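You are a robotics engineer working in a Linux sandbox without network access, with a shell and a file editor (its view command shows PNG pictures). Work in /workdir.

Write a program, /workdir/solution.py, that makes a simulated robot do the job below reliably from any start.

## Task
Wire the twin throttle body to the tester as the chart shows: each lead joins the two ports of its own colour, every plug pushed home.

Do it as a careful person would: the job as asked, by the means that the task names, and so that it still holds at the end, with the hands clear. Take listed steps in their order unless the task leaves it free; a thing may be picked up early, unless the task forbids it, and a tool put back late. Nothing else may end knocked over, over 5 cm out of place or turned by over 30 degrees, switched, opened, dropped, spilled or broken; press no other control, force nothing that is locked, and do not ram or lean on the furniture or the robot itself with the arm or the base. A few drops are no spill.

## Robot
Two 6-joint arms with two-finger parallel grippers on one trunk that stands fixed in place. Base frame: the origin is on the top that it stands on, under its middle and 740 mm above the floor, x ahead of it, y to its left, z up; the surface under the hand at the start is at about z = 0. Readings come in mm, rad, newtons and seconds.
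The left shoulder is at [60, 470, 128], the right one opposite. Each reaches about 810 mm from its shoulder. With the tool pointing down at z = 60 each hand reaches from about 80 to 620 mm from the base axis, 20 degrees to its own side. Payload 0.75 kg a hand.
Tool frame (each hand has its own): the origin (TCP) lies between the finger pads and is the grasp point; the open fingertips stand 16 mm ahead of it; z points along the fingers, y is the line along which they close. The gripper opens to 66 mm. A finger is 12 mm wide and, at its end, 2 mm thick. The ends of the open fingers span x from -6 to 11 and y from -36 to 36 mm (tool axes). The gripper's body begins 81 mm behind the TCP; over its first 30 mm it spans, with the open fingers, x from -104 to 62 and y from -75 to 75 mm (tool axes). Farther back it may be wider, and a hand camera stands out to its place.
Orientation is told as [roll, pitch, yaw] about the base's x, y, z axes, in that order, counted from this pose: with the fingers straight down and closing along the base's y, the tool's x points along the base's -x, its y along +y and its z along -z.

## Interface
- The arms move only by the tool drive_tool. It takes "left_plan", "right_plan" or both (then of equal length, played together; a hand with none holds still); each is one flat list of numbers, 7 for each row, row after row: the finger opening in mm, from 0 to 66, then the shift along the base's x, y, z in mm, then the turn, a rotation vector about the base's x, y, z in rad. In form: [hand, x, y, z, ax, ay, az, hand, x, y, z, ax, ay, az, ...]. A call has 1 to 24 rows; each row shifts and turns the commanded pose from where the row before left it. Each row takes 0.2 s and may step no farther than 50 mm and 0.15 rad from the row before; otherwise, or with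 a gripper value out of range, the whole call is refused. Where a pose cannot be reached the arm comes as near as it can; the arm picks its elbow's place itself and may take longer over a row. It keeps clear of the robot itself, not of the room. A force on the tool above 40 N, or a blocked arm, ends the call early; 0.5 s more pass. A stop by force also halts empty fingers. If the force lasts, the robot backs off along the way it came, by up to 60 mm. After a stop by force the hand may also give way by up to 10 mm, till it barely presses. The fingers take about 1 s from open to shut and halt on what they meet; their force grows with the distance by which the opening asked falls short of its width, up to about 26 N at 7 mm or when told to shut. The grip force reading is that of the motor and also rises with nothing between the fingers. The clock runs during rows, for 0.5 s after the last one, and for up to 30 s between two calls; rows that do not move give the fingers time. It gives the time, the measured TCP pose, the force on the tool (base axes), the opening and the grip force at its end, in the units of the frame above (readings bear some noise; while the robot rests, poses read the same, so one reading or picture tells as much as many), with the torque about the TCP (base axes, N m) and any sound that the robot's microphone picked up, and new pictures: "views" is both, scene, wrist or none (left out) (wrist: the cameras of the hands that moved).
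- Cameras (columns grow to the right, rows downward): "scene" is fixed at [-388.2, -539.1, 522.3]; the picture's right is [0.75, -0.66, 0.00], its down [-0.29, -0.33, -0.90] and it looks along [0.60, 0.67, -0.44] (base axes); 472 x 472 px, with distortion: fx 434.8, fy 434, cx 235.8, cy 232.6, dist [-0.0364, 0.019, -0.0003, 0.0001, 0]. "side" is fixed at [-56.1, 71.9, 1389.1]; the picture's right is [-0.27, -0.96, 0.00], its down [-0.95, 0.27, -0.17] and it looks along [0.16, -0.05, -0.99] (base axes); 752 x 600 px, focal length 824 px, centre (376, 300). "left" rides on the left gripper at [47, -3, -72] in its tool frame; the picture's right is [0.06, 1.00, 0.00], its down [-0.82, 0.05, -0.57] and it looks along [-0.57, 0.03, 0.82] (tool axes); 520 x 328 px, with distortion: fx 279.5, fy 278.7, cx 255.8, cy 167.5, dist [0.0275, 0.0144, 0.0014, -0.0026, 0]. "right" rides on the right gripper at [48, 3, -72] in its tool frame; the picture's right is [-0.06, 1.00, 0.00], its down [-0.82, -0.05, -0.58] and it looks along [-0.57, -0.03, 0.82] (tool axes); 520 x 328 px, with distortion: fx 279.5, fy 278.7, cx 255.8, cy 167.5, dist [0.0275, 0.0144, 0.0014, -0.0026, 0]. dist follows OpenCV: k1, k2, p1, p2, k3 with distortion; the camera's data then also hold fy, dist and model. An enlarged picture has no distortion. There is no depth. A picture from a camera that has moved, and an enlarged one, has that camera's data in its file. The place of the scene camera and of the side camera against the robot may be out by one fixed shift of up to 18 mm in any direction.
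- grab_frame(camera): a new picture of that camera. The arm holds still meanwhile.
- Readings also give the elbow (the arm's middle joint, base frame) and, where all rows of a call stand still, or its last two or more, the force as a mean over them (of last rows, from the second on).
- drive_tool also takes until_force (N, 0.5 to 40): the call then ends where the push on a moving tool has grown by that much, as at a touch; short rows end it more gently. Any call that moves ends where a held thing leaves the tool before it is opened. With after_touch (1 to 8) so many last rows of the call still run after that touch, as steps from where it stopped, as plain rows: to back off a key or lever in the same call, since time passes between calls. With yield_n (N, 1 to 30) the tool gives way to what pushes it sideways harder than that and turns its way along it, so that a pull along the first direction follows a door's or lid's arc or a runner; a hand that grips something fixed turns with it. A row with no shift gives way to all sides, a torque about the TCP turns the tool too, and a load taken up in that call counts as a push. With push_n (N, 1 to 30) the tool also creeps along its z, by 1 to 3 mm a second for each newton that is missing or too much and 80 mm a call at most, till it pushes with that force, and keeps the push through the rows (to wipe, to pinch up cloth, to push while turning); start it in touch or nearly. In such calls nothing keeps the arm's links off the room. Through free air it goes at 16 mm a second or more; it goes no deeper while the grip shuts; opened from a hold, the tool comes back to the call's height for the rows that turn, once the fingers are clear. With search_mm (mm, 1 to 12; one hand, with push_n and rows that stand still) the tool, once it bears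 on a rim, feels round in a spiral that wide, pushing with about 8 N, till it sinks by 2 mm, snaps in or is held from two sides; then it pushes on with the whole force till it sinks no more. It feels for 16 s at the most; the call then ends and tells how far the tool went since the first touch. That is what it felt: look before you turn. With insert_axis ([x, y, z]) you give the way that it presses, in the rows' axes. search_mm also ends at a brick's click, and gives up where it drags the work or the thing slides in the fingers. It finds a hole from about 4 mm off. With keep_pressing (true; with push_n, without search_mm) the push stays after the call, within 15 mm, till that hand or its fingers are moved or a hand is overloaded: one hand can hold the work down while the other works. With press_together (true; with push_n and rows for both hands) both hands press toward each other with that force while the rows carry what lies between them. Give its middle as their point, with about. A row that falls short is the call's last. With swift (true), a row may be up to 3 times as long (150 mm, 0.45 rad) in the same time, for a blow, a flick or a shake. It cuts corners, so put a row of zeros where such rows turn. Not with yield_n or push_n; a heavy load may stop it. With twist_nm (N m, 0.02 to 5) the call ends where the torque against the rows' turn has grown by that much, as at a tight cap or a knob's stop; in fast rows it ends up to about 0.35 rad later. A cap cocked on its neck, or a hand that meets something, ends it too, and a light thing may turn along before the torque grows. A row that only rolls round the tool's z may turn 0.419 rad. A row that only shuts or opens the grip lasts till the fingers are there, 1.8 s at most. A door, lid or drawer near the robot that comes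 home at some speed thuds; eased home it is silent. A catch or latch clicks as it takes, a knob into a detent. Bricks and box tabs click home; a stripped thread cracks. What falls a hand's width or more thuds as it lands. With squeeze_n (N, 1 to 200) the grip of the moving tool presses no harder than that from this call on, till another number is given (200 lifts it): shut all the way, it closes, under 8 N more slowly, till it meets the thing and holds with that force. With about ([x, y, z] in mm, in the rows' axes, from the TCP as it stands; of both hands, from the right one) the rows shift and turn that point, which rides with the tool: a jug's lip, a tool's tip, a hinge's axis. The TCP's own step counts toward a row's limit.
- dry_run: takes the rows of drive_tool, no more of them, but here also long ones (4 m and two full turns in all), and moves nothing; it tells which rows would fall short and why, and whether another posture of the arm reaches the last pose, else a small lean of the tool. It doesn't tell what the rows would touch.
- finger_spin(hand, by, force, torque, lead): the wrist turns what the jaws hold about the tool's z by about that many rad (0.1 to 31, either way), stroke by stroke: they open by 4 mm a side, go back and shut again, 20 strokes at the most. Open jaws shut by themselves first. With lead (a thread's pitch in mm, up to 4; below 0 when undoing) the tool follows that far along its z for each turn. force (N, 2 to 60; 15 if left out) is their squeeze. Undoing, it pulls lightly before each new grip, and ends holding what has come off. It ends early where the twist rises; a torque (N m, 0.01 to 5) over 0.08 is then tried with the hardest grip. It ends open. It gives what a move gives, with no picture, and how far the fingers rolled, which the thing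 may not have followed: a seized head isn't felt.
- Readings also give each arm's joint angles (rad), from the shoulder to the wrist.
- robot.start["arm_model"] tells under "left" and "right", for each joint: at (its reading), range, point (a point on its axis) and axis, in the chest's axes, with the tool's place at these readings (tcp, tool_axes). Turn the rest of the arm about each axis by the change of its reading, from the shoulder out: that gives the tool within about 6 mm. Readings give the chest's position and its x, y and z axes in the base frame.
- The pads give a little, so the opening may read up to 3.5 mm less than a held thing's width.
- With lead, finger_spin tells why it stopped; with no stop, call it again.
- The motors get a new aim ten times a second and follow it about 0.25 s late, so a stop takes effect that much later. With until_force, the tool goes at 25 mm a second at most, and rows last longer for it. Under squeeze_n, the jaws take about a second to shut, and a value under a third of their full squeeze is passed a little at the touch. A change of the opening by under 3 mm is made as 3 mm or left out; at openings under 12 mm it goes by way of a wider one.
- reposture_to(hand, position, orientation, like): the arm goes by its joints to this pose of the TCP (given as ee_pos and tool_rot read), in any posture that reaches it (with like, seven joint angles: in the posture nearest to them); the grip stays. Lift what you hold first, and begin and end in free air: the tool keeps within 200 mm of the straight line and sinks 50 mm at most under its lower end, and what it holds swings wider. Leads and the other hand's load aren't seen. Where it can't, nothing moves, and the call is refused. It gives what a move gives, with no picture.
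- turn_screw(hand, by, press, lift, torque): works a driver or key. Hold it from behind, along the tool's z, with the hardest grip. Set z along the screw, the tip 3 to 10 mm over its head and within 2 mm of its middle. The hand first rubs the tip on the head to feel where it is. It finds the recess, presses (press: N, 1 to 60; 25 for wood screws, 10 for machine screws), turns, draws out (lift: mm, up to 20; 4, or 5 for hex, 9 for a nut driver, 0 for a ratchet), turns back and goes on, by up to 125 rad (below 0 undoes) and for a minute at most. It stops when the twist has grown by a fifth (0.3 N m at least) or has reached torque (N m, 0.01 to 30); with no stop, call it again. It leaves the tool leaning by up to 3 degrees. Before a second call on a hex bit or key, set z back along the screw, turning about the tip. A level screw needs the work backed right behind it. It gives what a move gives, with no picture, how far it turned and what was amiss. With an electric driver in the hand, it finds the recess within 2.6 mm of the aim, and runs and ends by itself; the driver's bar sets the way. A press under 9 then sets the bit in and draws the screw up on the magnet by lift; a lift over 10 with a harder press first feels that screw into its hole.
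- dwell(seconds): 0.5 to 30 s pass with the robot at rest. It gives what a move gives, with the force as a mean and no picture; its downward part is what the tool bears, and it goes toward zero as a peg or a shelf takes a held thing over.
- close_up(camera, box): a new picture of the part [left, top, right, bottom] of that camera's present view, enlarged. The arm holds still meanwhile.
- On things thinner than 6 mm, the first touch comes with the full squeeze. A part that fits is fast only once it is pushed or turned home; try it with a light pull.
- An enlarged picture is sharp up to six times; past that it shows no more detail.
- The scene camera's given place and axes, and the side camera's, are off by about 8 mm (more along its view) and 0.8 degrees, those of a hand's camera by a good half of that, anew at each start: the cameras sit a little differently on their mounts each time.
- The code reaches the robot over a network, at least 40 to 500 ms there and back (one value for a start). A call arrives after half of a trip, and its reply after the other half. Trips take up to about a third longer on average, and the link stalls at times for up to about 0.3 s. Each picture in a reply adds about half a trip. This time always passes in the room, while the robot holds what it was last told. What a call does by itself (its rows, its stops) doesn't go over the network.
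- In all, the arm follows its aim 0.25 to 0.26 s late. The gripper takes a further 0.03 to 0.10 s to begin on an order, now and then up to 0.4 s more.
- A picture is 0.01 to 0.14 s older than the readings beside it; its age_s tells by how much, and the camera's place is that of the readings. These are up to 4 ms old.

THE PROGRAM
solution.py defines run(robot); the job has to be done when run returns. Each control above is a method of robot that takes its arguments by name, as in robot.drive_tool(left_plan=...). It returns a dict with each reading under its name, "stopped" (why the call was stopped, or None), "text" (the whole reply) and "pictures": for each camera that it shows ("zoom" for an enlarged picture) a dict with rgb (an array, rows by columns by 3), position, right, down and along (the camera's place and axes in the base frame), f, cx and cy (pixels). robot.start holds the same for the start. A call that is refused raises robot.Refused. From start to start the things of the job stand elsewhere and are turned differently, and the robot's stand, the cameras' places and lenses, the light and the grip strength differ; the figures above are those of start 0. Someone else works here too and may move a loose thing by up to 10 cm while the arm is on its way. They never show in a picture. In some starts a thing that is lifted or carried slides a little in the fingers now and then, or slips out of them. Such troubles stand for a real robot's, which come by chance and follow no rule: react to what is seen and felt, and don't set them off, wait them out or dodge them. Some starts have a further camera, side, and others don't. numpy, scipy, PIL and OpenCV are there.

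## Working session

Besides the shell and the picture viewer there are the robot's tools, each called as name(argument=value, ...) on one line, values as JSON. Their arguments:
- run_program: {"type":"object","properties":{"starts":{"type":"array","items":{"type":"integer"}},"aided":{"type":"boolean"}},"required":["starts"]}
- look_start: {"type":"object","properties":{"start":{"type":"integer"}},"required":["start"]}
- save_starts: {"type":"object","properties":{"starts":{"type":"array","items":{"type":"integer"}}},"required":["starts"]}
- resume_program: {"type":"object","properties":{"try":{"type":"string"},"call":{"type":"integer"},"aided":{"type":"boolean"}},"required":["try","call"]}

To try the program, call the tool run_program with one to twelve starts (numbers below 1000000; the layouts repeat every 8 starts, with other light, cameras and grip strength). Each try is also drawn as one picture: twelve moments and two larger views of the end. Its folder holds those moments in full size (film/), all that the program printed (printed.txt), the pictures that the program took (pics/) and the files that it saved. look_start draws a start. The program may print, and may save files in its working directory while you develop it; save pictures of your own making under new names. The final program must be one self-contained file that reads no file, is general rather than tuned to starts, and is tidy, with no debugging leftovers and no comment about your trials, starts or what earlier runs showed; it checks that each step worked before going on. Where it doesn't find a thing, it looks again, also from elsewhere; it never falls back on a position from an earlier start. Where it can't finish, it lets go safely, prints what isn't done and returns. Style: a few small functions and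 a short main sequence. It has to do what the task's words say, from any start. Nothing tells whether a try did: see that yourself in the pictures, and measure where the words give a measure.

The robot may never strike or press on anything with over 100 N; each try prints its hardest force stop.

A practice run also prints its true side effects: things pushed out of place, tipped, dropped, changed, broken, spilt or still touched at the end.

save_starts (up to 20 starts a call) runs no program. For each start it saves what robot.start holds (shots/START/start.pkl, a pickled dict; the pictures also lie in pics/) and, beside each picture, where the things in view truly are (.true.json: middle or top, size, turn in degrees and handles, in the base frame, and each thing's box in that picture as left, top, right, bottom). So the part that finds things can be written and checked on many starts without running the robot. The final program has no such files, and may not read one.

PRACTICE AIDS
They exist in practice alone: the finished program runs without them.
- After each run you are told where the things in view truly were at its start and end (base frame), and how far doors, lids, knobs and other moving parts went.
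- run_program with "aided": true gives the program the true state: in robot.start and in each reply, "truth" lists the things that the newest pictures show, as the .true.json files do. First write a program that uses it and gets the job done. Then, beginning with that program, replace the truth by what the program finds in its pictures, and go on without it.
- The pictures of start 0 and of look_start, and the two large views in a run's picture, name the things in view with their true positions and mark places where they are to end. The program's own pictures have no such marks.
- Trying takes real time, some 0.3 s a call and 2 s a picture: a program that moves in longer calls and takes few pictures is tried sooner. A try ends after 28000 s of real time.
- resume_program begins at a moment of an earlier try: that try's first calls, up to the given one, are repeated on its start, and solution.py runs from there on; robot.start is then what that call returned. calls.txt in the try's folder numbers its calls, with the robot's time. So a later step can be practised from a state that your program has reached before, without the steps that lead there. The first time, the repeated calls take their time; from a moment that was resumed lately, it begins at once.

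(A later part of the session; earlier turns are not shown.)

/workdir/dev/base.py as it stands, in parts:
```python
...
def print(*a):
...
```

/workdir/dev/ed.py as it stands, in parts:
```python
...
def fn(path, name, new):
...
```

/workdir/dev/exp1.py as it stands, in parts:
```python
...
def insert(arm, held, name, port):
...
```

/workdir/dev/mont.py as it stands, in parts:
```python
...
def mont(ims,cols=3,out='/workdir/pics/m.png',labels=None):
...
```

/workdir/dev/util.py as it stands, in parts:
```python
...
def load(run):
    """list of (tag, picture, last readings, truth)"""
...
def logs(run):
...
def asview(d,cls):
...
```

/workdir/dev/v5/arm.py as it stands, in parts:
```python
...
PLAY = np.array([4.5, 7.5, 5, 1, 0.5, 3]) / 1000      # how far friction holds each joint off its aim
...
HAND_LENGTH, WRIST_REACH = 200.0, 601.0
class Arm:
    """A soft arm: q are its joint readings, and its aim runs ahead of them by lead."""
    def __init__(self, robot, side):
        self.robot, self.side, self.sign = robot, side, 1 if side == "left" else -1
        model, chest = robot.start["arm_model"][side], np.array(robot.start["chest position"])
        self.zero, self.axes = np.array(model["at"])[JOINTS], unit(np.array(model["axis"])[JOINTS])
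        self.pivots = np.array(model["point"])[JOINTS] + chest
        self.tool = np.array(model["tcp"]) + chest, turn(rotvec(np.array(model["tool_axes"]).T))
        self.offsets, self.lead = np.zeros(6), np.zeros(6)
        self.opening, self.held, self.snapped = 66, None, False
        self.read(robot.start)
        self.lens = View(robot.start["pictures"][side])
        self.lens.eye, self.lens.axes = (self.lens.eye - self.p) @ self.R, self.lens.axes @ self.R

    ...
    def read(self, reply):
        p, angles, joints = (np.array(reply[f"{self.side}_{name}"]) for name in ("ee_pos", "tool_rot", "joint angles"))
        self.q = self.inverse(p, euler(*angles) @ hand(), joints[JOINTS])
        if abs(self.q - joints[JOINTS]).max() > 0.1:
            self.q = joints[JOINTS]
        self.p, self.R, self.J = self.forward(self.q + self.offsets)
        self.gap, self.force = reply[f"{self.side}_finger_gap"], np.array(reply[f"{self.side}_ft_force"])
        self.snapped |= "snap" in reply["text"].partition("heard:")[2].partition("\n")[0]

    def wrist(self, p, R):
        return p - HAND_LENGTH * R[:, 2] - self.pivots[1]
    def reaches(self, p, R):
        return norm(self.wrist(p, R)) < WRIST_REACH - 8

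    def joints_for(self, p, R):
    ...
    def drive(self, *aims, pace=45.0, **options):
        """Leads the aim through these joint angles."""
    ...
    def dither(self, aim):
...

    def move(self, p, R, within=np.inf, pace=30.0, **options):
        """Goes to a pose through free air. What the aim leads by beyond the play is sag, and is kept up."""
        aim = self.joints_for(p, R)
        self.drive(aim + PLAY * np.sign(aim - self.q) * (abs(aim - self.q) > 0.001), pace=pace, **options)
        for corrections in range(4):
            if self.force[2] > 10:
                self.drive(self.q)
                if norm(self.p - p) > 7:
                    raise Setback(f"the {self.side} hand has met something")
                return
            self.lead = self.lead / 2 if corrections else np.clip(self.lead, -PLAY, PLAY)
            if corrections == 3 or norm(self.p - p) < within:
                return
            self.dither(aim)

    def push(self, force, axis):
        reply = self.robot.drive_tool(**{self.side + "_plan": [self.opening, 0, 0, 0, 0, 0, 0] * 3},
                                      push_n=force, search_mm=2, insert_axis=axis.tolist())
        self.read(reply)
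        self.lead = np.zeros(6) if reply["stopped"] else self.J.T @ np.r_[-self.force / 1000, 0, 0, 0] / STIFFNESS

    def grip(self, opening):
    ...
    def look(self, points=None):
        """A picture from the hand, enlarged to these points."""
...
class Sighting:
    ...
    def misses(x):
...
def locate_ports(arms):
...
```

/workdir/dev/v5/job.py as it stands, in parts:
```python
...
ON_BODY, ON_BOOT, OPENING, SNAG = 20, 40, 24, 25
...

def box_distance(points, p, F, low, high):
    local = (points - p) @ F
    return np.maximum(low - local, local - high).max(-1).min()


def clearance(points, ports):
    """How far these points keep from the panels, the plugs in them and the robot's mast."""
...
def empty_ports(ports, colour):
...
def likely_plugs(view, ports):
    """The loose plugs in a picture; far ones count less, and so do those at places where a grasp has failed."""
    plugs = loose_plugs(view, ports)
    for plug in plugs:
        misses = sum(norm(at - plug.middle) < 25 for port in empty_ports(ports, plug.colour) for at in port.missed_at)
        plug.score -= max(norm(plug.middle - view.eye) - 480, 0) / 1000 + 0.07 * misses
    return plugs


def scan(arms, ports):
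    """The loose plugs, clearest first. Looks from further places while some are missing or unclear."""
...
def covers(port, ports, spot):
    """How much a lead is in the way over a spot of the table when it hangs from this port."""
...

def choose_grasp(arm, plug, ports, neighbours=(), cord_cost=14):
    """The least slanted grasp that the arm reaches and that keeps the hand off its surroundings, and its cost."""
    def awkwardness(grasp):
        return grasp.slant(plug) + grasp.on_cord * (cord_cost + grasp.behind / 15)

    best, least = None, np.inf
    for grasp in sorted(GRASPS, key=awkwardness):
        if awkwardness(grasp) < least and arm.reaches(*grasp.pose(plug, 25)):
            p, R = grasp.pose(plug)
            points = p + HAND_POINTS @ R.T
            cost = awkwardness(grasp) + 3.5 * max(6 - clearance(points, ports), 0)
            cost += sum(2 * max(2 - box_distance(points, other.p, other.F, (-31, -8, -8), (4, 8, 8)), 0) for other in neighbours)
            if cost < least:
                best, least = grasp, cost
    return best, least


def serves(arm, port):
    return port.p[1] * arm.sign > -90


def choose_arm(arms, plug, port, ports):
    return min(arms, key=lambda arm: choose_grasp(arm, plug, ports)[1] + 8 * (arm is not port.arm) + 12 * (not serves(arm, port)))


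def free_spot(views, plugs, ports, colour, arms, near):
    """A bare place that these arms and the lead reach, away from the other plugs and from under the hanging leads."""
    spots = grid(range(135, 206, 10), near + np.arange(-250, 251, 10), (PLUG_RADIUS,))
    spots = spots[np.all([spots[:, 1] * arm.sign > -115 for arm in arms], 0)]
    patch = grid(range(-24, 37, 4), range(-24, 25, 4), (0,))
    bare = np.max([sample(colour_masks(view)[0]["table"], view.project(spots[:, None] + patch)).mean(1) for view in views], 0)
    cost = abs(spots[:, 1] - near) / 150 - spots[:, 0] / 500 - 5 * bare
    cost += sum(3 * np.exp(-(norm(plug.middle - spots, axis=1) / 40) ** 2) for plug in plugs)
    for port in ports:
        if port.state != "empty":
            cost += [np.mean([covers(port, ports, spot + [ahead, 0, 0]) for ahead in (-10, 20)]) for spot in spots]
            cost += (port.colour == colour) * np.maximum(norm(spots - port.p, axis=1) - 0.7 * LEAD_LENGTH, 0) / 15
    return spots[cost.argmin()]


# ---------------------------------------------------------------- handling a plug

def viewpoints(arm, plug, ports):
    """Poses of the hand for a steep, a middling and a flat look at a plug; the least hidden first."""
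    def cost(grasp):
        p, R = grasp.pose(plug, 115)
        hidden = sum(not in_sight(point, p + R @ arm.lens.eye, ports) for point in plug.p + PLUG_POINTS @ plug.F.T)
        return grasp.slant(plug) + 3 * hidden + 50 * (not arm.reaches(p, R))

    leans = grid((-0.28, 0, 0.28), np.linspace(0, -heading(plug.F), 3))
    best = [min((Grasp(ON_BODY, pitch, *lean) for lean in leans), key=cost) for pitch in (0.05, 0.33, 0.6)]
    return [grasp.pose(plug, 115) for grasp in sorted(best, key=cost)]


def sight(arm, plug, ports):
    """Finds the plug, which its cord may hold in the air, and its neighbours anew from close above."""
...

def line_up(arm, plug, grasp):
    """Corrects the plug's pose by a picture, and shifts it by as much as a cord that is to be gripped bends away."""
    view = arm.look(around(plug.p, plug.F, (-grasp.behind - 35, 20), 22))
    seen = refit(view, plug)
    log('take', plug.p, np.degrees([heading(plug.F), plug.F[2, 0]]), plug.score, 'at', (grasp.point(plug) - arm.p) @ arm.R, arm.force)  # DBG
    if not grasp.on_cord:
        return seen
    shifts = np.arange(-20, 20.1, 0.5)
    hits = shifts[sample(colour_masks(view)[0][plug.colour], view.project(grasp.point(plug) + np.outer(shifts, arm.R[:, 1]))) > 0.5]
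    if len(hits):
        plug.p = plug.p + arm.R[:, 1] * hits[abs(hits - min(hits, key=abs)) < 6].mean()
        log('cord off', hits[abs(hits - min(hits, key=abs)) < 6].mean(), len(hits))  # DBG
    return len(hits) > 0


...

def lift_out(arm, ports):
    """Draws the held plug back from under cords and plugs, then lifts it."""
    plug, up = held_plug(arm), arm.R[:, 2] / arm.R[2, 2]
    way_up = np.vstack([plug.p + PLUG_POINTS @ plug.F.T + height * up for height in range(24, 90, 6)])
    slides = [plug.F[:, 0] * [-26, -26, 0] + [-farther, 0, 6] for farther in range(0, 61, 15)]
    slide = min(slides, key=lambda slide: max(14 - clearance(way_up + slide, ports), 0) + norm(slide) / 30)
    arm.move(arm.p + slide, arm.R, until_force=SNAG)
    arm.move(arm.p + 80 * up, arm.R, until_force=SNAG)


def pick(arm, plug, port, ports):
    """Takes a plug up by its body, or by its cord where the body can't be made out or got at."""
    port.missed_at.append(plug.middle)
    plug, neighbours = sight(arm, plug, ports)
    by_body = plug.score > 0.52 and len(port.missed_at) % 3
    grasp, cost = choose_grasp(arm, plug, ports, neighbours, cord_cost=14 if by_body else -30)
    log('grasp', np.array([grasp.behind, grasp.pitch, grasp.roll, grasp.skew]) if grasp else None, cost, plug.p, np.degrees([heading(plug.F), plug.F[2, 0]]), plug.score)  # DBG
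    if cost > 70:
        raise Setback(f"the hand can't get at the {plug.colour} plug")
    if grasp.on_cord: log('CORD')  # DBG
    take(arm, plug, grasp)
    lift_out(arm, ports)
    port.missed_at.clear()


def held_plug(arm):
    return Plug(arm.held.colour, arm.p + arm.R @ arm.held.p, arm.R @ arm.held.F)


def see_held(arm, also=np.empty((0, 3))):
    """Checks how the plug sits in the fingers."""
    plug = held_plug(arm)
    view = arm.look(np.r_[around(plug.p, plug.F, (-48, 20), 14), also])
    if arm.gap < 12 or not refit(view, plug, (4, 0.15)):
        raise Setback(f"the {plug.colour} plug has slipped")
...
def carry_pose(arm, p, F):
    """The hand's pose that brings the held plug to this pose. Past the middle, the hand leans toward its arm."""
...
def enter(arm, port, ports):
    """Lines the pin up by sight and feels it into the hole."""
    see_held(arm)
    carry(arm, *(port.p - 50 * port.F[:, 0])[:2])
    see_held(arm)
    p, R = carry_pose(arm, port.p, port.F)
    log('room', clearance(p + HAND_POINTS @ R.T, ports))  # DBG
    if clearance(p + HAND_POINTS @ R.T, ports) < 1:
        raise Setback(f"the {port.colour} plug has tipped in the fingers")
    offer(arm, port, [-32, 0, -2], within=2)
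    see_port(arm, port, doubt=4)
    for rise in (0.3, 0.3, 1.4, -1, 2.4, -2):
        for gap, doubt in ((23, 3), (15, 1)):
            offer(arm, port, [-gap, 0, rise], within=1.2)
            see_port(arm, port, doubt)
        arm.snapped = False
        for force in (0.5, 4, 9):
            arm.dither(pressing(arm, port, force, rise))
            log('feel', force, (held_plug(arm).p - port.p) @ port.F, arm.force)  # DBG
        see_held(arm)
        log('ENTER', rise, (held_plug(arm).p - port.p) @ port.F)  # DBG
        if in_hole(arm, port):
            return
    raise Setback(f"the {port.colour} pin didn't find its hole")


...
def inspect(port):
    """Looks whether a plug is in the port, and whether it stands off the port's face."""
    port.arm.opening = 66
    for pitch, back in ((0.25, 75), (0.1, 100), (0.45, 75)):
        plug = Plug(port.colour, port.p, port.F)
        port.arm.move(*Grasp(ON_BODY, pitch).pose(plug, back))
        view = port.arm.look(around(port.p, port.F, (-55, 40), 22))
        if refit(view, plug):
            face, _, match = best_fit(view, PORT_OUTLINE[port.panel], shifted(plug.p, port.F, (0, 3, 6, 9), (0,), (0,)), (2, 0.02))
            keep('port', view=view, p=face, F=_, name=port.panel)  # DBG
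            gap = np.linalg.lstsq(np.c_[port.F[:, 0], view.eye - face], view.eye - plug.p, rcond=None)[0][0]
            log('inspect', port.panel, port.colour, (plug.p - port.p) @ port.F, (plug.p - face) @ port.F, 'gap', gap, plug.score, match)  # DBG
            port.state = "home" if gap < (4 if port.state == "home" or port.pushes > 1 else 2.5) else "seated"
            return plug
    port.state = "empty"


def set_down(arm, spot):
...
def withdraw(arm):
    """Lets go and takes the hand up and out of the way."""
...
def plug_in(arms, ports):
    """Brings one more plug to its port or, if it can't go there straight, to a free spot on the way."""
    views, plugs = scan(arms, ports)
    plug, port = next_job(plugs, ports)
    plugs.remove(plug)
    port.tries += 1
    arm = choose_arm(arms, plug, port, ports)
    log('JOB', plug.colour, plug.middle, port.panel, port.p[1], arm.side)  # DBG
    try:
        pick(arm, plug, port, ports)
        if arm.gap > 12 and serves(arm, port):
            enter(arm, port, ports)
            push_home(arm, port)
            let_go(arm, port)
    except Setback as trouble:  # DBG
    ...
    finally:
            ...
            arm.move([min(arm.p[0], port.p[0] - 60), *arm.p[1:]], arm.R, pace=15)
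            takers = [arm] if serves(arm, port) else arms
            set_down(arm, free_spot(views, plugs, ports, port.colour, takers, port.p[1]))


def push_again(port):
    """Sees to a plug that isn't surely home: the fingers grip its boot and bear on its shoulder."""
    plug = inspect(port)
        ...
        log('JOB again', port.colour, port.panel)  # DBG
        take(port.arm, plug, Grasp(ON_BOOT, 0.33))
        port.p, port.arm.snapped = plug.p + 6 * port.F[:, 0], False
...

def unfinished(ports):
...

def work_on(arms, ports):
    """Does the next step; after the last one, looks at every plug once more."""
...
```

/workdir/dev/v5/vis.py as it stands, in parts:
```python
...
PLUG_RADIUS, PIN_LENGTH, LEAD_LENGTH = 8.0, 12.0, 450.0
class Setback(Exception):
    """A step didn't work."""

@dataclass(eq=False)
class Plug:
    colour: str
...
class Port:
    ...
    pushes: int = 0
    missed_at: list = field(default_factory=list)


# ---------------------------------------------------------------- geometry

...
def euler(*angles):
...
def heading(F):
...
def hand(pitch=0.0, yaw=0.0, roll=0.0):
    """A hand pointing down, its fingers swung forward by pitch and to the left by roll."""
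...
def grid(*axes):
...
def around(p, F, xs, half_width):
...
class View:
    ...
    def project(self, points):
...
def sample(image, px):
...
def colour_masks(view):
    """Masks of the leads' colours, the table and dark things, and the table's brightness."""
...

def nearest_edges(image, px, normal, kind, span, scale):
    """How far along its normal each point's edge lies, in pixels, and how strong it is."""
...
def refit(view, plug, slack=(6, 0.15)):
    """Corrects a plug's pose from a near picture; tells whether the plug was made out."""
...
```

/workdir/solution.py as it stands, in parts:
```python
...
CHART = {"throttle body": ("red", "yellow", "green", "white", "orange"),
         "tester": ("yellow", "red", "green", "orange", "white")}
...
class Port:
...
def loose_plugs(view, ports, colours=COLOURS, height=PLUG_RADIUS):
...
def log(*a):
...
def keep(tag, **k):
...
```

View /workdir/start0/pics/000_scene.png

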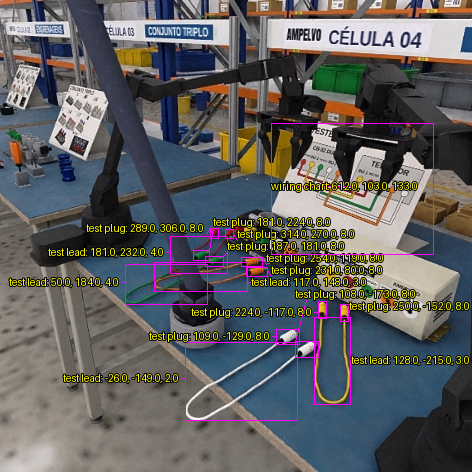

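```bash
cd /workdir/dev; cat ed.py; cat > e7.py <<'E'
import re
def sub(f,a,b):
    s=open(f).read(); assert s.count(a)==1,(f,a,s.count(a)); open(f,'w').write(s.replace(a,b))
def between(f,a,b,new):
    s=open(f).read(); i=s.index(a); j=s.index(b,i+1) if b else len(s); open(f,'w').write(s[:i]+new+s[j:])

# ---- vis
sub('vis.py',"    missed_at: list = field(default_factory=list)\n","    misses: list = field(default_factory=list)     # where the plug lay, and how far behind its front it was tried\n")
sub('vis.py',"def nearest_edges(",'''def follow_cord(view, plug):
    """Places on a plug's cord: how far behind the front, and the plug's pose if the cord ran straight on from there.

    The score of that pose tells how bare the cord lies.
    """
    def share(name, F, xs, ys):
        return sample(np.pad(masks[name], 1), view.project(p + grid(xs, ys, (0,)) @ F.T) + 1).mean()

    masks, p, F = colour_masks(view)[0], plug.p - 46 * plug.F[:, 0], plug.F
    for behind in range(54, 167, 8):
        bends = [euler(0, -0.7 * F[2, 0], heading(F) + bend) for bend in sorted(np.linspace(-0.5, 0.5, 21), key=abs)]
        F = max(bends, key=lambda F: share(plug.colour, F, range(-18, -3, 2), (-1.5, 0, 1.5)))
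        p = p - 8 * F[:, 0]
        if share(plug.colour, F, (-5, 0, 5), (0,)) > 0.6:
            yield behind, Plug(plug.colour, p + behind * F[:, 0], F, share("table", F, (-7, 0, 7), (-9, -6, 6, 9)))


def nearest_edges(''')

# ---- arm
sub('arm.py',"self.opening, self.held, self.snapped = 66, None, False","self.opening, self.held, self.snapped, self.popped = 66, None, False, False")
sub('arm.py','''        self.snapped |= "snap" in reply["text"].partition("heard:")[2].partition("\\n")[0]
''','''        heard = reply["text"].partition("heard:")[2].partition("\\n")[0]
        self.snapped, self.popped = self.snapped or "snap" in heard, self.popped or "pop" in heard
''')
sub('arm.py','''        return norm(self.wrist(p, R)) < WRIST_REACH - 8
''','''        x, y, _ = p - HAND_LENGTH * R[:, 2]
        clears_mast = x > 15 or y * self.sign > 60
        return clears_mast and norm(self.wrist(p, R)) < WRIST_REACH - 8
''')
between('arm.py',"    def move(","    def push(",'''    def move(self, p, R, within=np.inf, pace=30.0, **options):
        """Goes to a pose through free air. What the aim leads by beyond the play is sag, and is kept up."""
        aim = self.joints_for(p, R)
        self.drive(aim + PLAY * np.sign(aim - self.q) * (abs(aim - self.q) > 0.001), pace=pace, **options)
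        for corrections in range(4):
            if self.force[2] > 10 or self.force[0] < -12:
                self.drive(self.q)
                if norm(self.p - p) > 7:
                    raise Setback(f"the {self.side} hand has met something")
                return
            self.lead = self.lead / 2 if corrections else np.clip(self.lead, -PLAY, PLAY)
            if corrections == 3 or norm(self.p - p) < within:
                break
            self.dither(aim)
        if norm(self.p - p) > within + 20:
            raise Setback(f"the {self.side} hand has stopped short")

''')

# ---- job
between('job.py',"@dataclass\nclass Grasp","def box_distance",'''ON_BODY, ON_BOOT, ON_CORD = 20, 40, 62
OPENING, CORD_OPENING, SNAG = 24, 14, 25
PLUG_POINTS = grid(range(-42, 13, 6), (0,), (0,))


@dataclass
class Grasp:
    """How far behind a plug's front the fingers take hold, and how the hand leans and is turned against the plug."""
    plug: Plug
    behind: float
    pitch: float
    roll: float = 0.0
    skew: float = 0.0

    @property
    def on_cord(self):
        return self.behind > ON_BOOT

    @property
    def opening(self):
        return CORD_OPENING if self.on_cord else OPENING

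    @property
    def point(self):
        x, y, z = self.plug.p - self.behind * self.plug.F[:, 0]
        tips_on_table = 3.2 + 4.5 * self.pitch + 8 * abs(self.roll)
        return np.array([x, y, max(z - 7, tips_on_table) if self.on_cord else z])

    @property
    def slant(self):
        pitch = self.pitch - max(self.plug.F[2, 0], self.plug.F[2, 0] / 3)
        return 12 * abs(pitch - 0.33) + 25 * max(0.2 - pitch, 0) * (not self.on_cord) + 18 * abs(self.roll) + 6 * abs(self.skew)

    def pose(self, back=0.0):
        R = hand(self.pitch, heading(self.plug.F) + self.skew, self.roll)
        return self.point - (11.5 + back) * R[:, 2], R


def grasps_at(plug, behind):
    if behind == ON_BODY:
        return [Grasp(plug, behind, *lean) for lean in grid(np.linspace(0, 0.56, 6), np.linspace(-0.28, 0.28, 5))]
    return [Grasp(plug, behind, *lean) for lean in grid(np.linspace(0, 0.7, 5), np.linspace(-0.54, 0.54, 7), (-0.4, 0, 0.4))]


def hand_points(opening):
    """Points on and between the fingers, on their rail and on the cameras, in the tool's axes."""
    points = [grid((-20, 0, 20), np.linspace(-75, 75, 11), (-80,)), grid((40, 62), (-9, 9), (-74,)),
              grid((-104, -80, -55), (-22, 0, 22), (-97,))]
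    for height in range(0, 91, 5):
        half_width, thickness = np.interp(height, (0, 68, 80), (6, 27, 20)), np.interp(height, (0, 65), (2, 26))
        points.append(grid(np.linspace(-1, 1, 5) * half_width, np.linspace(-1, 1, 7) * (opening / 2 + thickness), (16 - height,)))
    return np.vstack(points)


HAND_POINTS = {opening: hand_points(opening) for opening in (OPENING, CORD_OPENING)}


''')
sub('job.py',"for port in empty_ports(ports, plug.colour) for at in port.missed_at)\n        plug.score -= max(norm(plug.middle - view.eye) - 480, 0) / 1000 + 0.07 * misses",
 "for port in empty_ports(ports, plug.colour) for at, _ in port.misses)\n        plug.score -= max(norm(plug.middle - view.eye) - 480, 0) / 1000 + 0.07 * misses")
between('job.py',"def choose_grasp(","def serves(",'''def choose_grasp(arm, grasps, ports, neighbours=(), tried=()):
    """The least awkward grasp that the arm reaches and that keeps the hand off its surroundings, and its cost."""
    def awkwardness(grasp):
        repeats = sum(abs(behind - grasp.behind) < 12 for behind in tried)
        return grasp.slant + 10 * repeats + grasp.on_cord * (20 + grasp.behind / 10 - 9 * grasp.plug.score)

    best, least = None, 1000
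    for grasp in sorted(grasps, key=awkwardness):
        if awkwardness(grasp) < least and arm.reaches(*grasp.pose(25)):
            p, R = grasp.pose()
            points = p + HAND_POINTS[grasp.opening] @ R.T
            room = clearance(points, ports)
            cost = awkwardness(grasp) + 3.5 * max(6 - room, 0)
            cost += sum(3.5 * max(2 - box_distance(points, other.p, other.F, (-31, -8, -8), (4, 8, 8)), 0) for other in neighbours)
            if cost < least and room > -3:
                best, least = grasp, cost
    return best, least


''')
between('job.py',"def choose_arm(","# ------",'''def choose_arm(arms, plug, port, ports):
    grasps = grasps_at(plug, ON_BODY) + grasps_at(plug, ON_CORD)
    return min(arms, key=lambda arm: choose_grasp(arm, grasps, ports)[1] + 8 * (arm is not port.arm)
               + 12 * (not serves(arm, port)) + max(-120 - plug.p[1] * arm.sign, 0))


def free_spot(views, plugs, ports, port, arm):
    """A bare place that the lead and the next arm reach, away from the other plugs and from under the hanging leads."""
    def at_hand(spot):
        p, R = carry_pose(arm, spot + [15, 0, 0], np.eye(3))
        return arm.reaches(p, R) and norm(p[:2]) > 90

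    spots = grid(range(135, 206, 10), port.p[1] + np.arange(-250, 251, 10), (PLUG_RADIUS,))
    taker = arm if serves(arm, port) else port.arm
    spots = spots[(spots[:, 1] * arm.sign > -115) & (spots[:, 1] * taker.sign > -115)]
    patch = grid(range(-24, 37, 4), range(-24, 25, 4), (0,))
    bare = np.max([sample(colour_masks(view)[0]["table"], view.project(spots[:, None] + patch)).mean(1) for view in views], 0)
    cost = abs(spots[:, 1] - port.p[1]) / 150 - spots[:, 0] / 500 - 5 * bare - [3 * at_hand(spot) for spot in spots]
    cost += sum(3 * np.exp(-(norm(plug.middle - spots, axis=1) / 40) ** 2) for plug in plugs)
    for other in ports:
        if other.state != "empty":
            cost += [np.mean([covers(other, ports, spot + [ahead, 0, 0]) for ahead in (-10, 20)]) for spot in spots]
            cost += (other.colour == port.colour) * np.maximum(norm(spots - other.p, axis=1) - 0.7 * LEAD_LENGTH, 0) / 15
    return spots[cost.argmin()]


''')
sub('job.py',"        p, R = grasp.pose(plug, 115)\n","        p, R = grasp.pose(115)\n")
sub('job.py',"return grasp.slant(plug) + 3 * hidden","return grasp.slant + 3 * hidden")
sub('job.py',"Grasp(ON_BODY, pitch, *lean) for lean in leans","Grasp(plug, ON_BODY, pitch, *lean) for lean in leans")
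sub('job.py',"return [grasp.pose(plug, 115) for","return [grasp.pose(115) for")
between('job.py',"def line_up(","def lift_out(",'''def cord_grasps(arm, plug):
    """Grasps along the plug's cord, as it is seen from above."""
    p, R = Grasp(plug, 130, 0.05).pose(135)
    arm.move([max(p[0], 110), *p[1:]], R, pace=45)
    view = arm.look()
    keep('cord', view=view, plug=(plug.colour, plug.p, plug.F))  # DBG
    return [grasp for behind, straight in follow_cord(view, plug) for grasp in grasps_at(straight, behind)]


def line_up(arm, grasp):
    """Corrects by a picture where the plug or its cord lies; tells whether it was made out."""
    plug = grasp.plug
    view = arm.look(around(grasp.point, plug.F, (-35, min(grasp.behind, ON_BOOT) + 20), 22))
    if not grasp.on_cord:
        seen = refit(view, plug); log('take', plug.p, np.degrees([heading(plug.F), plug.F[2, 0]]), plug.score, 'at', (grasp.point - arm.p) @ arm.R, arm.force); return seen  # DBG
        return refit(view, plug)
    shifts = np.arange(-13, 13.1, 0.5)
    across = plug.p - grasp.behind * plug.F[:, 0] + np.outer(shifts, plug.F[:, 1])
    hits = shifts[sample(colour_masks(view)[0][plug.colour], view.project(across)) > 0.5]
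    keep('line', view=view); log('cord', hits[abs(hits - min(hits, key=abs)) < 6].mean() if len(hits) else None, len(hits), 'at', (grasp.point - arm.p) @ arm.R, arm.force)  # DBG
    if len(hits):
        plug.p = plug.p + plug.F[:, 1] * hits[abs(hits - min(hits, key=abs)) < 6].mean()
    return len(hits) > 0


def take(arm, grasp):
    """Goes down with shut fingers, which part any cords as they open, and grips."""
    plug, arm.opening = grasp.plug, OPENING + 7
    arm.move(*grasp.pose(100))
    arm.move(*grasp.pose(62), within=4)
    if not line_up(arm, grasp):
        raise Setback(f"the {plug.colour} plug isn't where it was seen")
    arm.grip(0)
    arm.move(*grasp.pose(35))
    arm.move(*grasp.pose(17), within=2.5, pace=10)
    arm.grip(grasp.opening)
    for _ in range(3):
        line_up(arm, grasp)
        if norm((grasp.point - arm.p) @ arm.R * [0.5, 1, 0]) < 2:
            break
        arm.move(*grasp.pose(17), within=1.8)
    arm.move(*grasp.pose(9), pace=6)
    arm.move(*grasp.pose(), within=1.8, pace=6)
    line_up(arm, grasp)
    arm.grip(0)
    log('gap', arm.gap)  # DBG
    if not (1.2 if grasp.on_cord else 3.8) < arm.gap < 17:
        arm.grip(grasp.opening + 5)
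        raise Setback(f"the fingers missed the {plug.colour} plug")
    arm.held = Plug(plug.colour, (plug.p - arm.p) @ arm.R * [1, 0, 1], arm.R.T @ plug.F @ euler(0, 0, grasp.skew))


''')
between('job.py',"def pick(","def held_plug(",'''def pick(arm, plug, port, ports):
    """Takes a plug up by its body, or by its cord where the body can't be made out or got at."""
    at, grasp = plug.middle, None
    tried = [behind for place, behind in port.misses if norm(place - at) < 25]
    try:
        plug, neighbours = sight(arm, plug, ports)
        on_body = grasps_at(plug, ON_BODY) if plug.score > 0.52 else []
        grasp, cost = choose_grasp(arm, on_body, ports, neighbours, tried)
        if cost > 17:
            log('body cost', cost)  # DBG
            grasp, cost = choose_grasp(arm, on_body + cord_grasps(arm, plug), ports, neighbours, tried)
        log('grasp', np.array([grasp.behind, grasp.pitch, grasp.roll, grasp.skew]) if grasp else None, cost, plug.p, np.degrees([heading(plug.F), plug.F[2, 0]]), plug.score)  # DBG
        if not grasp:
            raise Setback(f"the hand can't get at the {plug.colour} plug")
        if grasp.on_cord: log('CORD%d' % grasp.behind)  # DBG
        take(arm, grasp)
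    except Setback:
        port.misses.append((at, grasp.behind if grasp else 0))
        raise
    port.misses.clear()
    lift_out(arm, ports)


''')
s=open('job.py').read().replace("clearance(p + HAND_POINTS @ R.T","clearance(p + HAND_POINTS[OPENING] @ R.T"); open('job.py','w').write(s)
sub('job.py',"Grasp(ON_BODY, pitch).pose(plug, back)","Grasp(plug, ON_BODY, pitch).pose(back)")
sub('job.py','''            takers = [arm] if serves(arm, port) else arms
            set_down(arm, free_spot(views, plugs, ports, port.colour, takers, port.p[1]))''','''            set_down(arm, free_spot(views, plugs, ports, port, arm))''')
sub('job.py',"take(port.arm, plug, Grasp(ON_BOOT, 0.33))","take(port.arm, Grasp(plug, ON_BOOT, 0.33))")
between('job.py',"def work_on(",None,'''def check_all(arms, ports):
    for arm in arms:
        for port in ports:
            if port.arm is arm and port.state != "empty":
                inspect(port)
        withdraw(arm)
        arm.popped = False


def work_on(arms, ports):
    """Does the next step, and tells whether every plug has now been seen home."""
    seated = [port for port in ports if port.state == "seated" and port.pushes < 5]
    try:
        if not unfinished(ports) or any(arm.popped for arm in arms):
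            check_all(arms, ports)
            return not unfinished(ports)
        if seated:
            push_again(seated[0])
        else:
            plug_in(arms, ports)
        return False
    finally:
        for arm in arms:
            withdraw(arm)


def run(robot):
    arms, ports = [Arm(robot, "left"), Arm(robot, "right")], []
    for _ in range(45):
        try:
            ports = ports or locate_ports(arms)
            if work_on(arms, ports):
                scan(arms, ports)  # DBG
                print("All plugs are home.")
                return
        except (Setback, robot.Refused) as trouble:
            if not hasattr(trouble, 'logged'): log('SETBACK', trouble)  # DBG
            print("Setback:", trouble)
    print("Not done:", ", ".join(f"{port.colour} at the {port.panel}" for port in unfinished(ports)) or "the job, or its last check")
''')
E
python3 e7.py && sh mk.sh && python3 -m pyflakes ../solution.py; cat sight_test.py | head -40; grep -h 'adjust' ../runs/023*/dbg.txt | cut -c1-220
```

```text
import re
def sub(path, a, b):
    s=open(path).read(); assert s.count(a)==1,(path,a,s.count(a)); open(path,'w').write(s.replace(a,b))
def fn(path, name, new):
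    s=open(path).read(); m=re.search(r'^def %s\(.*?(?=^\S)'%name, s+'#', re.S|re.M); assert m,name
    s=s[:m.start()]+(new.strip('\n')+'\n\n\n' if new else '')+s[m.end():]; open(path,'w').write(s.rstrip('\n')+'\n')
import sys,pickle,time; sys.path.insert(0,'/workdir')
import solution as S
from solution import *
from util import logs,asview
S.log=lambda *a: print(*a)
class R: start=pickle.load(open(f'/workdir/shots/0/start.pkl','rb'))
arms=[Arm(R,'left'),Arm(R,'right')]
yc=125
ports=[Port(n,c,np.array([285,yc-300*j+45*(2-k),55.]),np.eye(3),arms[int(yc-300*j+45*(2-k)<0)]) for j,n in enumerate(CHART) for k,c in enumerate(CHART[n])]
for run,n,c,m,h in (('021_start0',404,'white',(216,78,8),74),('021_start3',668,'green',(136,-241,16),0),('021_start4',554,'orange',(193,80,23),0),('021_start0',331,'white',(166,30,8),45)):
    v=asview([d for k,t,d in logs(run) if k==n and t=='gaze'][0]['view'],View)
    a=arms[int(m[1]<0)]; a.move=lambda *x,**k:None; a.look=lambda *x:v
    F=euler(0,0,np.radians(h)); t=time.time(); g,nb=sight(a,Plug(c,m+15*F[:,0],F),ports); print(c,g.middle,np.degrees([heading(g.F),g.F[2,0]]),g.score,len(nb),time.time()-t)
#32 adjust 65 [0.91 1.97 3.21] [-0.84  0.15 -0.1   3.7   0.15 -0.77 -1.66  0.5  -0.16  1.38  3.7  -2.94] [286.02 222.05  -0.78 281.16 -75.64  -0.66]
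#32 adjust 65 [0.52 0.9  3.17] [-0.54  0.44 -0.78  2.38 -1.52 -2.01 -0.54  0.1   0.24  0.4  -0.58 -4.33] [ 292.14  118.36   -0.81  289.83 -178.7    -0.52]
#32 adjust 62 [0.63 1.49 2.09] [-2.72 -0.66  0.67  6.65 -2.76 -0.74  0.61  0.28  0.17 -4.2  -2.22  1.16] [ 295.25   20.83    0.    295.33 -278.87   -0.05]
#32 adjust 69 [0.63 1.26 3.55] [-0.74 -0.04  0.09  3.98  0.    0.68 -1.53  0.23  0.17  1.62  3.25 -2.48] [283.88 222.4   -0.57 279.98 -75.58  -0.49]
#32 adjust 57 [0.35 0.61 1.02] [ 0.48  0.48 -0.16 -0.51 -0.74 -0.34 -0.66  0.21 -0.22  1.55  0.86  0.97] [ 285.67  124.38   -0.19  284.92 -174.89   -0.13]
#32 adjust 51 [0.67 1.52 4.49] [-0.64 -0.02  0.88  1.19  1.17  0.78 -1.27  0.09 -0.08  2.    2.83 -2.83] [279.12 222.87   0.43 280.4  -75.93   0.34]
#32 adjust 67 [0.73 1.44 1.95] [-1.11  0.81 -0.29 -0.59  2.78 -1.07 -1.29 -0.01  0.02  4.75 -1.06  0.09] [ 285.01  127.39    0.47  288.08 -169.32    0.71]
#32 adjust 46 [0.47 0.9  1.37] [-0.14 -0.18  0.53 -0.34  1.17 -3.83  0.11 -0.01  0.79 -2.57  0.77 -2.47] [ 283.91   25.85   -0.38  283.57 -274.03   -0.22]
#32 adjust 58 [0.48 1.6  2.87] [ 0.23  0.2   0.11 -1.85 -0.37  0.92 -1.34  0.26  0.02  3.01  0.91  3.88] [ 285.16   24.04   -0.36  284.48 -273.59   -0.34]
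#32 adjust 62 [0.53 1.11 1.75] [ 0.04  0.17 -0.25  2.43 -1.19 -1.15 -0.26  0.35 -0.03  0.11 -0.63 -4.31] [ 287.94  120.69   -1.12  288.92 -175.09    0.02]
python3.13: No module named pyflakes
```

```bash
cd /workdir/dev; cat > cord_test.py <<'E'
import sys,pickle,time; sys.path.insert(0,'/workdir')
import solution as S
from solution import *
from util import logs,asview,mont
S.log=lambda *a: print(*a)
class R: start=pickle.load(open(f'/workdir/shots/0/start.pkl','rb'))
arms=[Arm(R,'left'),Arm(R,'right')]
ims=[]
for run,n,side,c,yc,x,full in (('023_start17',150,1,'white',21,293,[1,5]),('023_start17',930,1,'white',21,293,[0,1,2,4,5,6,7,8,9]),('023_start8',527,0,'red',121,288,[1,2,3,4,5,7,8,9]),('023_start8',677,0,'red',121,288,[0,1,2,3,4,5,7,8,9]),('023_start16',520,1,'white',118,290,[1,4,5,8]),('023_start19',452,1,'yellow',124,285,[0,1,2,4,6,7,8])):
    ports=[Port(nm,cc,np.array([x,yc-300*j+45*(2-k),55.]),np.eye(3),arms[int(yc-300*j+45*(2-k)<0)]) for j,nm in enumerate(CHART) for k,cc in enumerate(CHART[nm])]
    for i in full: ports[i].state='home'
    v=asview([d for k,t,d in logs(run) if k==n and t=='scan'][side]['view'],View)
    im=cv2.resize(v.rgb[...,::-1].astype(np.uint8),None,fx=2,fy=2)
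    P=sorted(loose_plugs(v,ports,[c]),key=lambda g:-g.score)[:2]; pts=[]
    for g in P:
        tr=list(follow_cord(v,g))
        for b,s in tr:
            q=v.project(s.p-b*s.F[:,0])*2+0.5; pts.append(q); cv2.circle(im,tuple(int(x) for x in q),2,(255,0,255) if s.score>0.8 else (0,0,0),-1)
        t=time.time(); gr,cost=choose_grasp(arms[side],grasps_at(g,20)+[x for b,s in tr for x in grasps_at(s,b)],ports,[o for o in P if o is not g])
        print(run,n,g.middle,[(b,round(float(s.score),1)) for b,s in tr],'\n   ',gr and (gr.behind,np.array([gr.pitch,gr.roll,gr.skew]),gr.point),cost,time.time()-t, choose_arm(arms,g,ports[3],ports).side)
    m=np.clip(np.mean(pts,0).astype(int),180,[860,476]) if pts else (500,300); ims.append(im[m[1]-180:m[1]+180,m[0]-180:m[0]+180])
mont(ims,3)
E
python3 cord_test.py
```

```text
023_start17 150 [ 250. -344.    8.] [(54, 1.0), (62, 1.0), (70, 1.0), (78, 1.0), (86, 1.0), (94, 1.0), (102, 1.0), (110, 1.0), (118, 1.0), (126, 1.0), (134, 1.0), (142, 1.0), (150, 1.0), (158, 1.0), (166, 1.0)] 
    (20, array([0.34, 0.14, 0.  ]), array([ 246.96, -340.03,    8.  ])) 2.5920000000000014 0.011302471160888672 right
023_start17 150 [ 282. -288.    8.] [(54, 0.5), (62, 0.5), (70, 0.5), (78, 0.5), (86, 0.5), (94, 0.7), (102, 0.9), (110, 1.0), (118, 1.0), (126, 1.0), (134, 0.9), (142, 0.8), (150, 0.6), (158, 0.3), (166, 0.1)] 
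    (142, array([0.35, 0.  , 0.  ]), array([ 242.49, -176.3 ,    4.78])) 27.69000076293945 0.1000831127166748 right
023_start17 930 [ 282. -296.    8.] [(54, 0.3), (62, 0.4), (70, 0.4), (78, 0.2), (110, 0.5), (118, 0.8), (126, 1.0), (134, 1.0), (142, 1.0), (150, 0.8), (158, 0.6), (166, 0.5)] 
    (150, array([0.35, 0.  , 0.  ]), array([ 236.69, -188.42,    4.78])) 28.124020423450037 0.12333083152770996 right
023_start17 930 [458.  70.   8.] [] 
    None 1000 0.0055942535400390625 left
023_start8 527 [278. 246.   8.] [(54, 0.9), (62, 0.9), (70, 1.0), (78, 1.0), (86, 0.9), (94, 0.9), (102, 0.9), (110, 0.9), (118, 1.0), (126, 1.0), (134, 1.0), (142, 1.0), (150, 0.9), (158, 0.7), (166, 0.4)] 
    (62, array([0.35, 0.  , 0.  ]), array([241.23, 216.78,   4.78])) 17.92339920043945 0.04286527633666992 left
023_start8 527 [248. 260.   8.] [(54, 1.0), (62, 1.0), (70, 0.9), (78, 0.9), (86, 0.9), (94, 0.9), (102, 0.9), (110, 1.0), (118, 0.9), (126, 0.9), (134, 1.0), (142, 1.0), (150, 1.0), (158, 1.0), (166, 1.0)] 
    (20, array([0.34, 0.  , 0.  ]), array([245.5 , 255.67,   8.  ])) 0.3770207395175136 0.00954127311706543 left
023_start8 677 [282. 246.   8.] [(54, 0.9), (62, 0.9), (70, 0.8), (78, 0.5), (86, 0.4), (94, 0.6), (102, 1.0), (110, 1.0), (118, 0.9), (126, 1.0), (134, 1.0), (142, 1.0), (150, 0.9), (158, 0.9), (166, 0.9)] 
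    (126, array([ 0.35, -0.18,  0.  ]), array([225.61, 150.72,   6.21])) 27.429363708496094 0.26482510566711426 left
023_start16 520 [ 124. -162.    8.] [(54, 1.0), (62, 1.0), (70, 1.0), (78, 1.0), (86, 0.8)] 
    (54, array([0.35, 0.  , 0.  ]), array([  85.01, -161.6 ,    4.78])) 16.639999618530272 0.024265050888061523 right
023_start16 520 [ 120. -144.    8.] [(54, 1.0), (62, 1.0), (70, 1.0), (78, 1.0), (86, 1.0), (94, 0.8)] 
    (54, array([0.35, 0.  , 0.  ]), array([  81.27, -139.71,    4.78])) 16.639999618530272 0.02477860450744629 right
023_start19 452 [ 242. -182.    8.] [(54, 0.6), (62, 0.6), (70, 0.6), (78, 0.5), (86, 0.5), (94, 0.5), (102, 0.6), (110, 0.6), (118, 0.6), (126, 0.4), (134, 0.5), (142, 0.7), (150, 0.9), (158, 1.0), (166, 0.8)] 
    (20, array([0.56, 0.28, 0.  ]), array([ 238.96, -178.03,    8.  ])) 16.58320726635559 0.035541534423828125 right
```

View /workdir/pics/m.png

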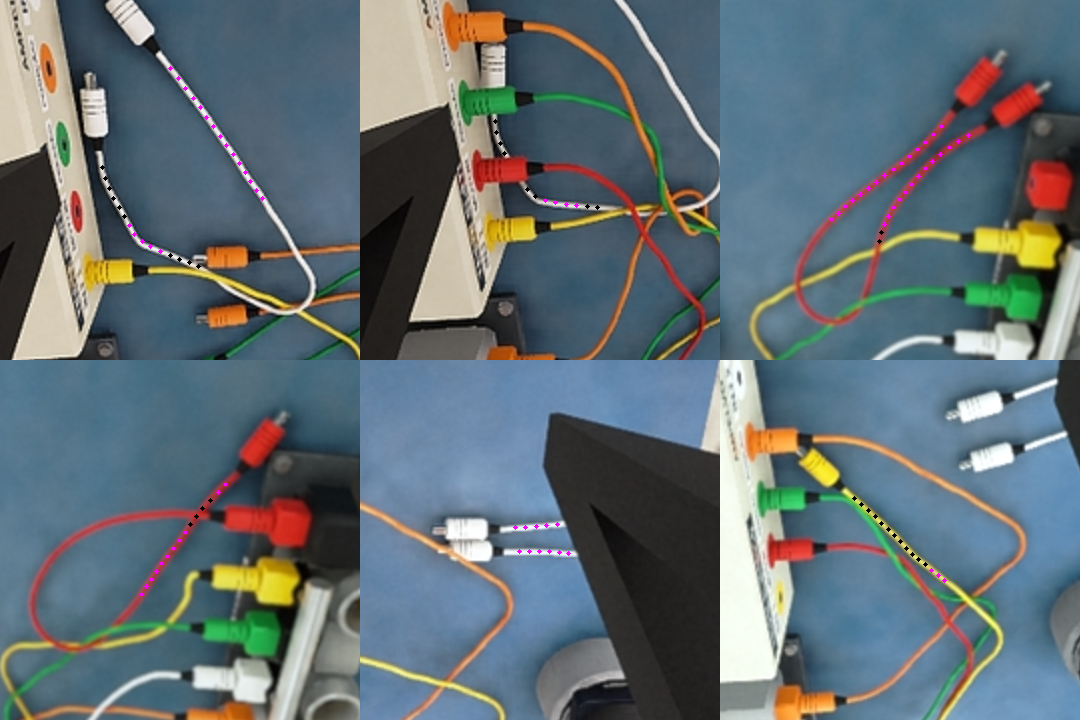

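```bash
cd /workdir/dev; cat > e8.py <<'E'
from ed import sub, fn
fn('vis.py','follow_cord','''
def follow_cord(views, plug):
    """Places on a plug's cord: how far behind the front, and the plug's pose if the cord ran straight on from there.

    The score of that pose tells how bare the cord lies.
    """
    def share(name, points):
        return np.mean([sample(np.pad(mask[name], 1), view.project(points) + 1).mean(-1) for view, mask in zip(views, masks)], 0)

    masks, p, F = [colour_masks(view)[0] for view in views], plug.p - 46 * plug.F[:, 0], plug.F
    bends, onward = grid(np.linspace(-0.36, 0.36, 7), np.linspace(-0.5, 0.5, 21)), grid(range(-18, -3, 2), (-1.5, 0, 1.5), (0,))
    for behind in range(54, 167, 8):
        turns = np.array([euler(0, tilt - 0.8 * F[2, 0], yaw + heading(F)) for tilt, yaw in bends])
        F = turns[np.argmax(share(plug.colour, p + onward @ turns.transpose(0, 2, 1)) - 0.1 * norm(bends, axis=1))]
        p, level = p - 8 * F[:, 0], euler(0, 0, heading(F))
        if share(plug.colour, p + grid((-5, 0, 5), (0,), (0,)) @ F.T) > 0.6:
            bare = share("table", p + grid((-7, 0, 7), (-9, -6, 6, 9), (0,)) @ F.T)
            yield behind, Plug(plug.colour, p + behind * level[:, 0], level, bare)
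''')
fn('job.py','cord_grasps','''
def cord_grasps(arm, plug):
    """Grasps along the plug's cord, which is followed in pictures from three places above it."""
    views, (above, R) = [], Grasp(plug, 150, 0).pose(140)
    for x, y, z in above + np.array([(0, -50, 0), (60, 0, 0), (0, 50, 0)]) @ R.T:
        arm.move([max(x, 120), y, z], R @ euler(0, 0.2, 0), pace=45)
        views.append(arm.look())
        keep('cord', view=views[-1], plug=(plug.colour, plug.p, plug.F))  # DBG
    log('trace', *['%d(%d,%d,%d)%.1f' % (b, *(s.p - b * s.F[:, 0]), s.score) for b, s in follow_cord(views, plug)])  # DBG
    return [grasp for behind, straight in follow_cord(views, plug) for grasp in grasps_at(straight, behind)]
''')
sub('job.py','max(z - 7, tips_on_table)','max(z - 4, tips_on_table)')
E
python3 e8.py; python3 - <<'E'
import sys; sys.path.insert(0,'/workdir/dev')
from vis import *
print(np.round(hand(0)@euler(0,0.2,0),2), np.round(hand(-0.2),2))
E
```

```text
[[-0.98  0.   -0.2 ]
 [ 0.    1.    0.  ]
 [ 0.2   0.   -0.98]] [[-0.98  0.   -0.2 ]
 [ 0.    1.    0.  ]
 [ 0.2   0.   -0.98]]
```

```bash
cd /workdir/dev; python3 - <<'E'
from ed import sub
sub('job.py','''Grasp(plug, 150, 0).pose(140)
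    for x, y, z in above + np.array([(0, -50, 0), (60, 0, 0), (0, 50, 0)]) @ R.T:
        arm.move([max(x, 120), y, z], R @ euler(0, 0.2, 0), pace=45)''','''Grasp(plug, 175, -0.2).pose(140)
    for x, y, z in above + np.array([(0, -45, 0), (60, 0, 0), (0, 45, 0)]) @ R.T:
        arm.move([max(x, 130 - max(y * arm.sign - 50, 0)), y, z], R, pace=45)''')
E
sh mk.sh; cat >> ../solution.py <<'E'

_choose, _pick, _want = choose_grasp, pick, [0, 0]
def choose_grasp(arm, grasps, *a):
    if _want[0]:
        far = min(_want[0], max([g.behind for g in grasps] + [54]))
        grasps = [g for g in grasps if g.behind >= far]
    return _choose(arm, grasps, *a)
def pick(arm, plug, port, ports):
    if port.tries == 1:
        _want[1] += 1; _want[0] = (54, 142, 102)[_want[1] % 3]
    try: _pick(arm, plug, port, ports)
    finally: _want[0] = 0
E
cd ..; python3 -c "import solution"
```

```text
(no output)
```

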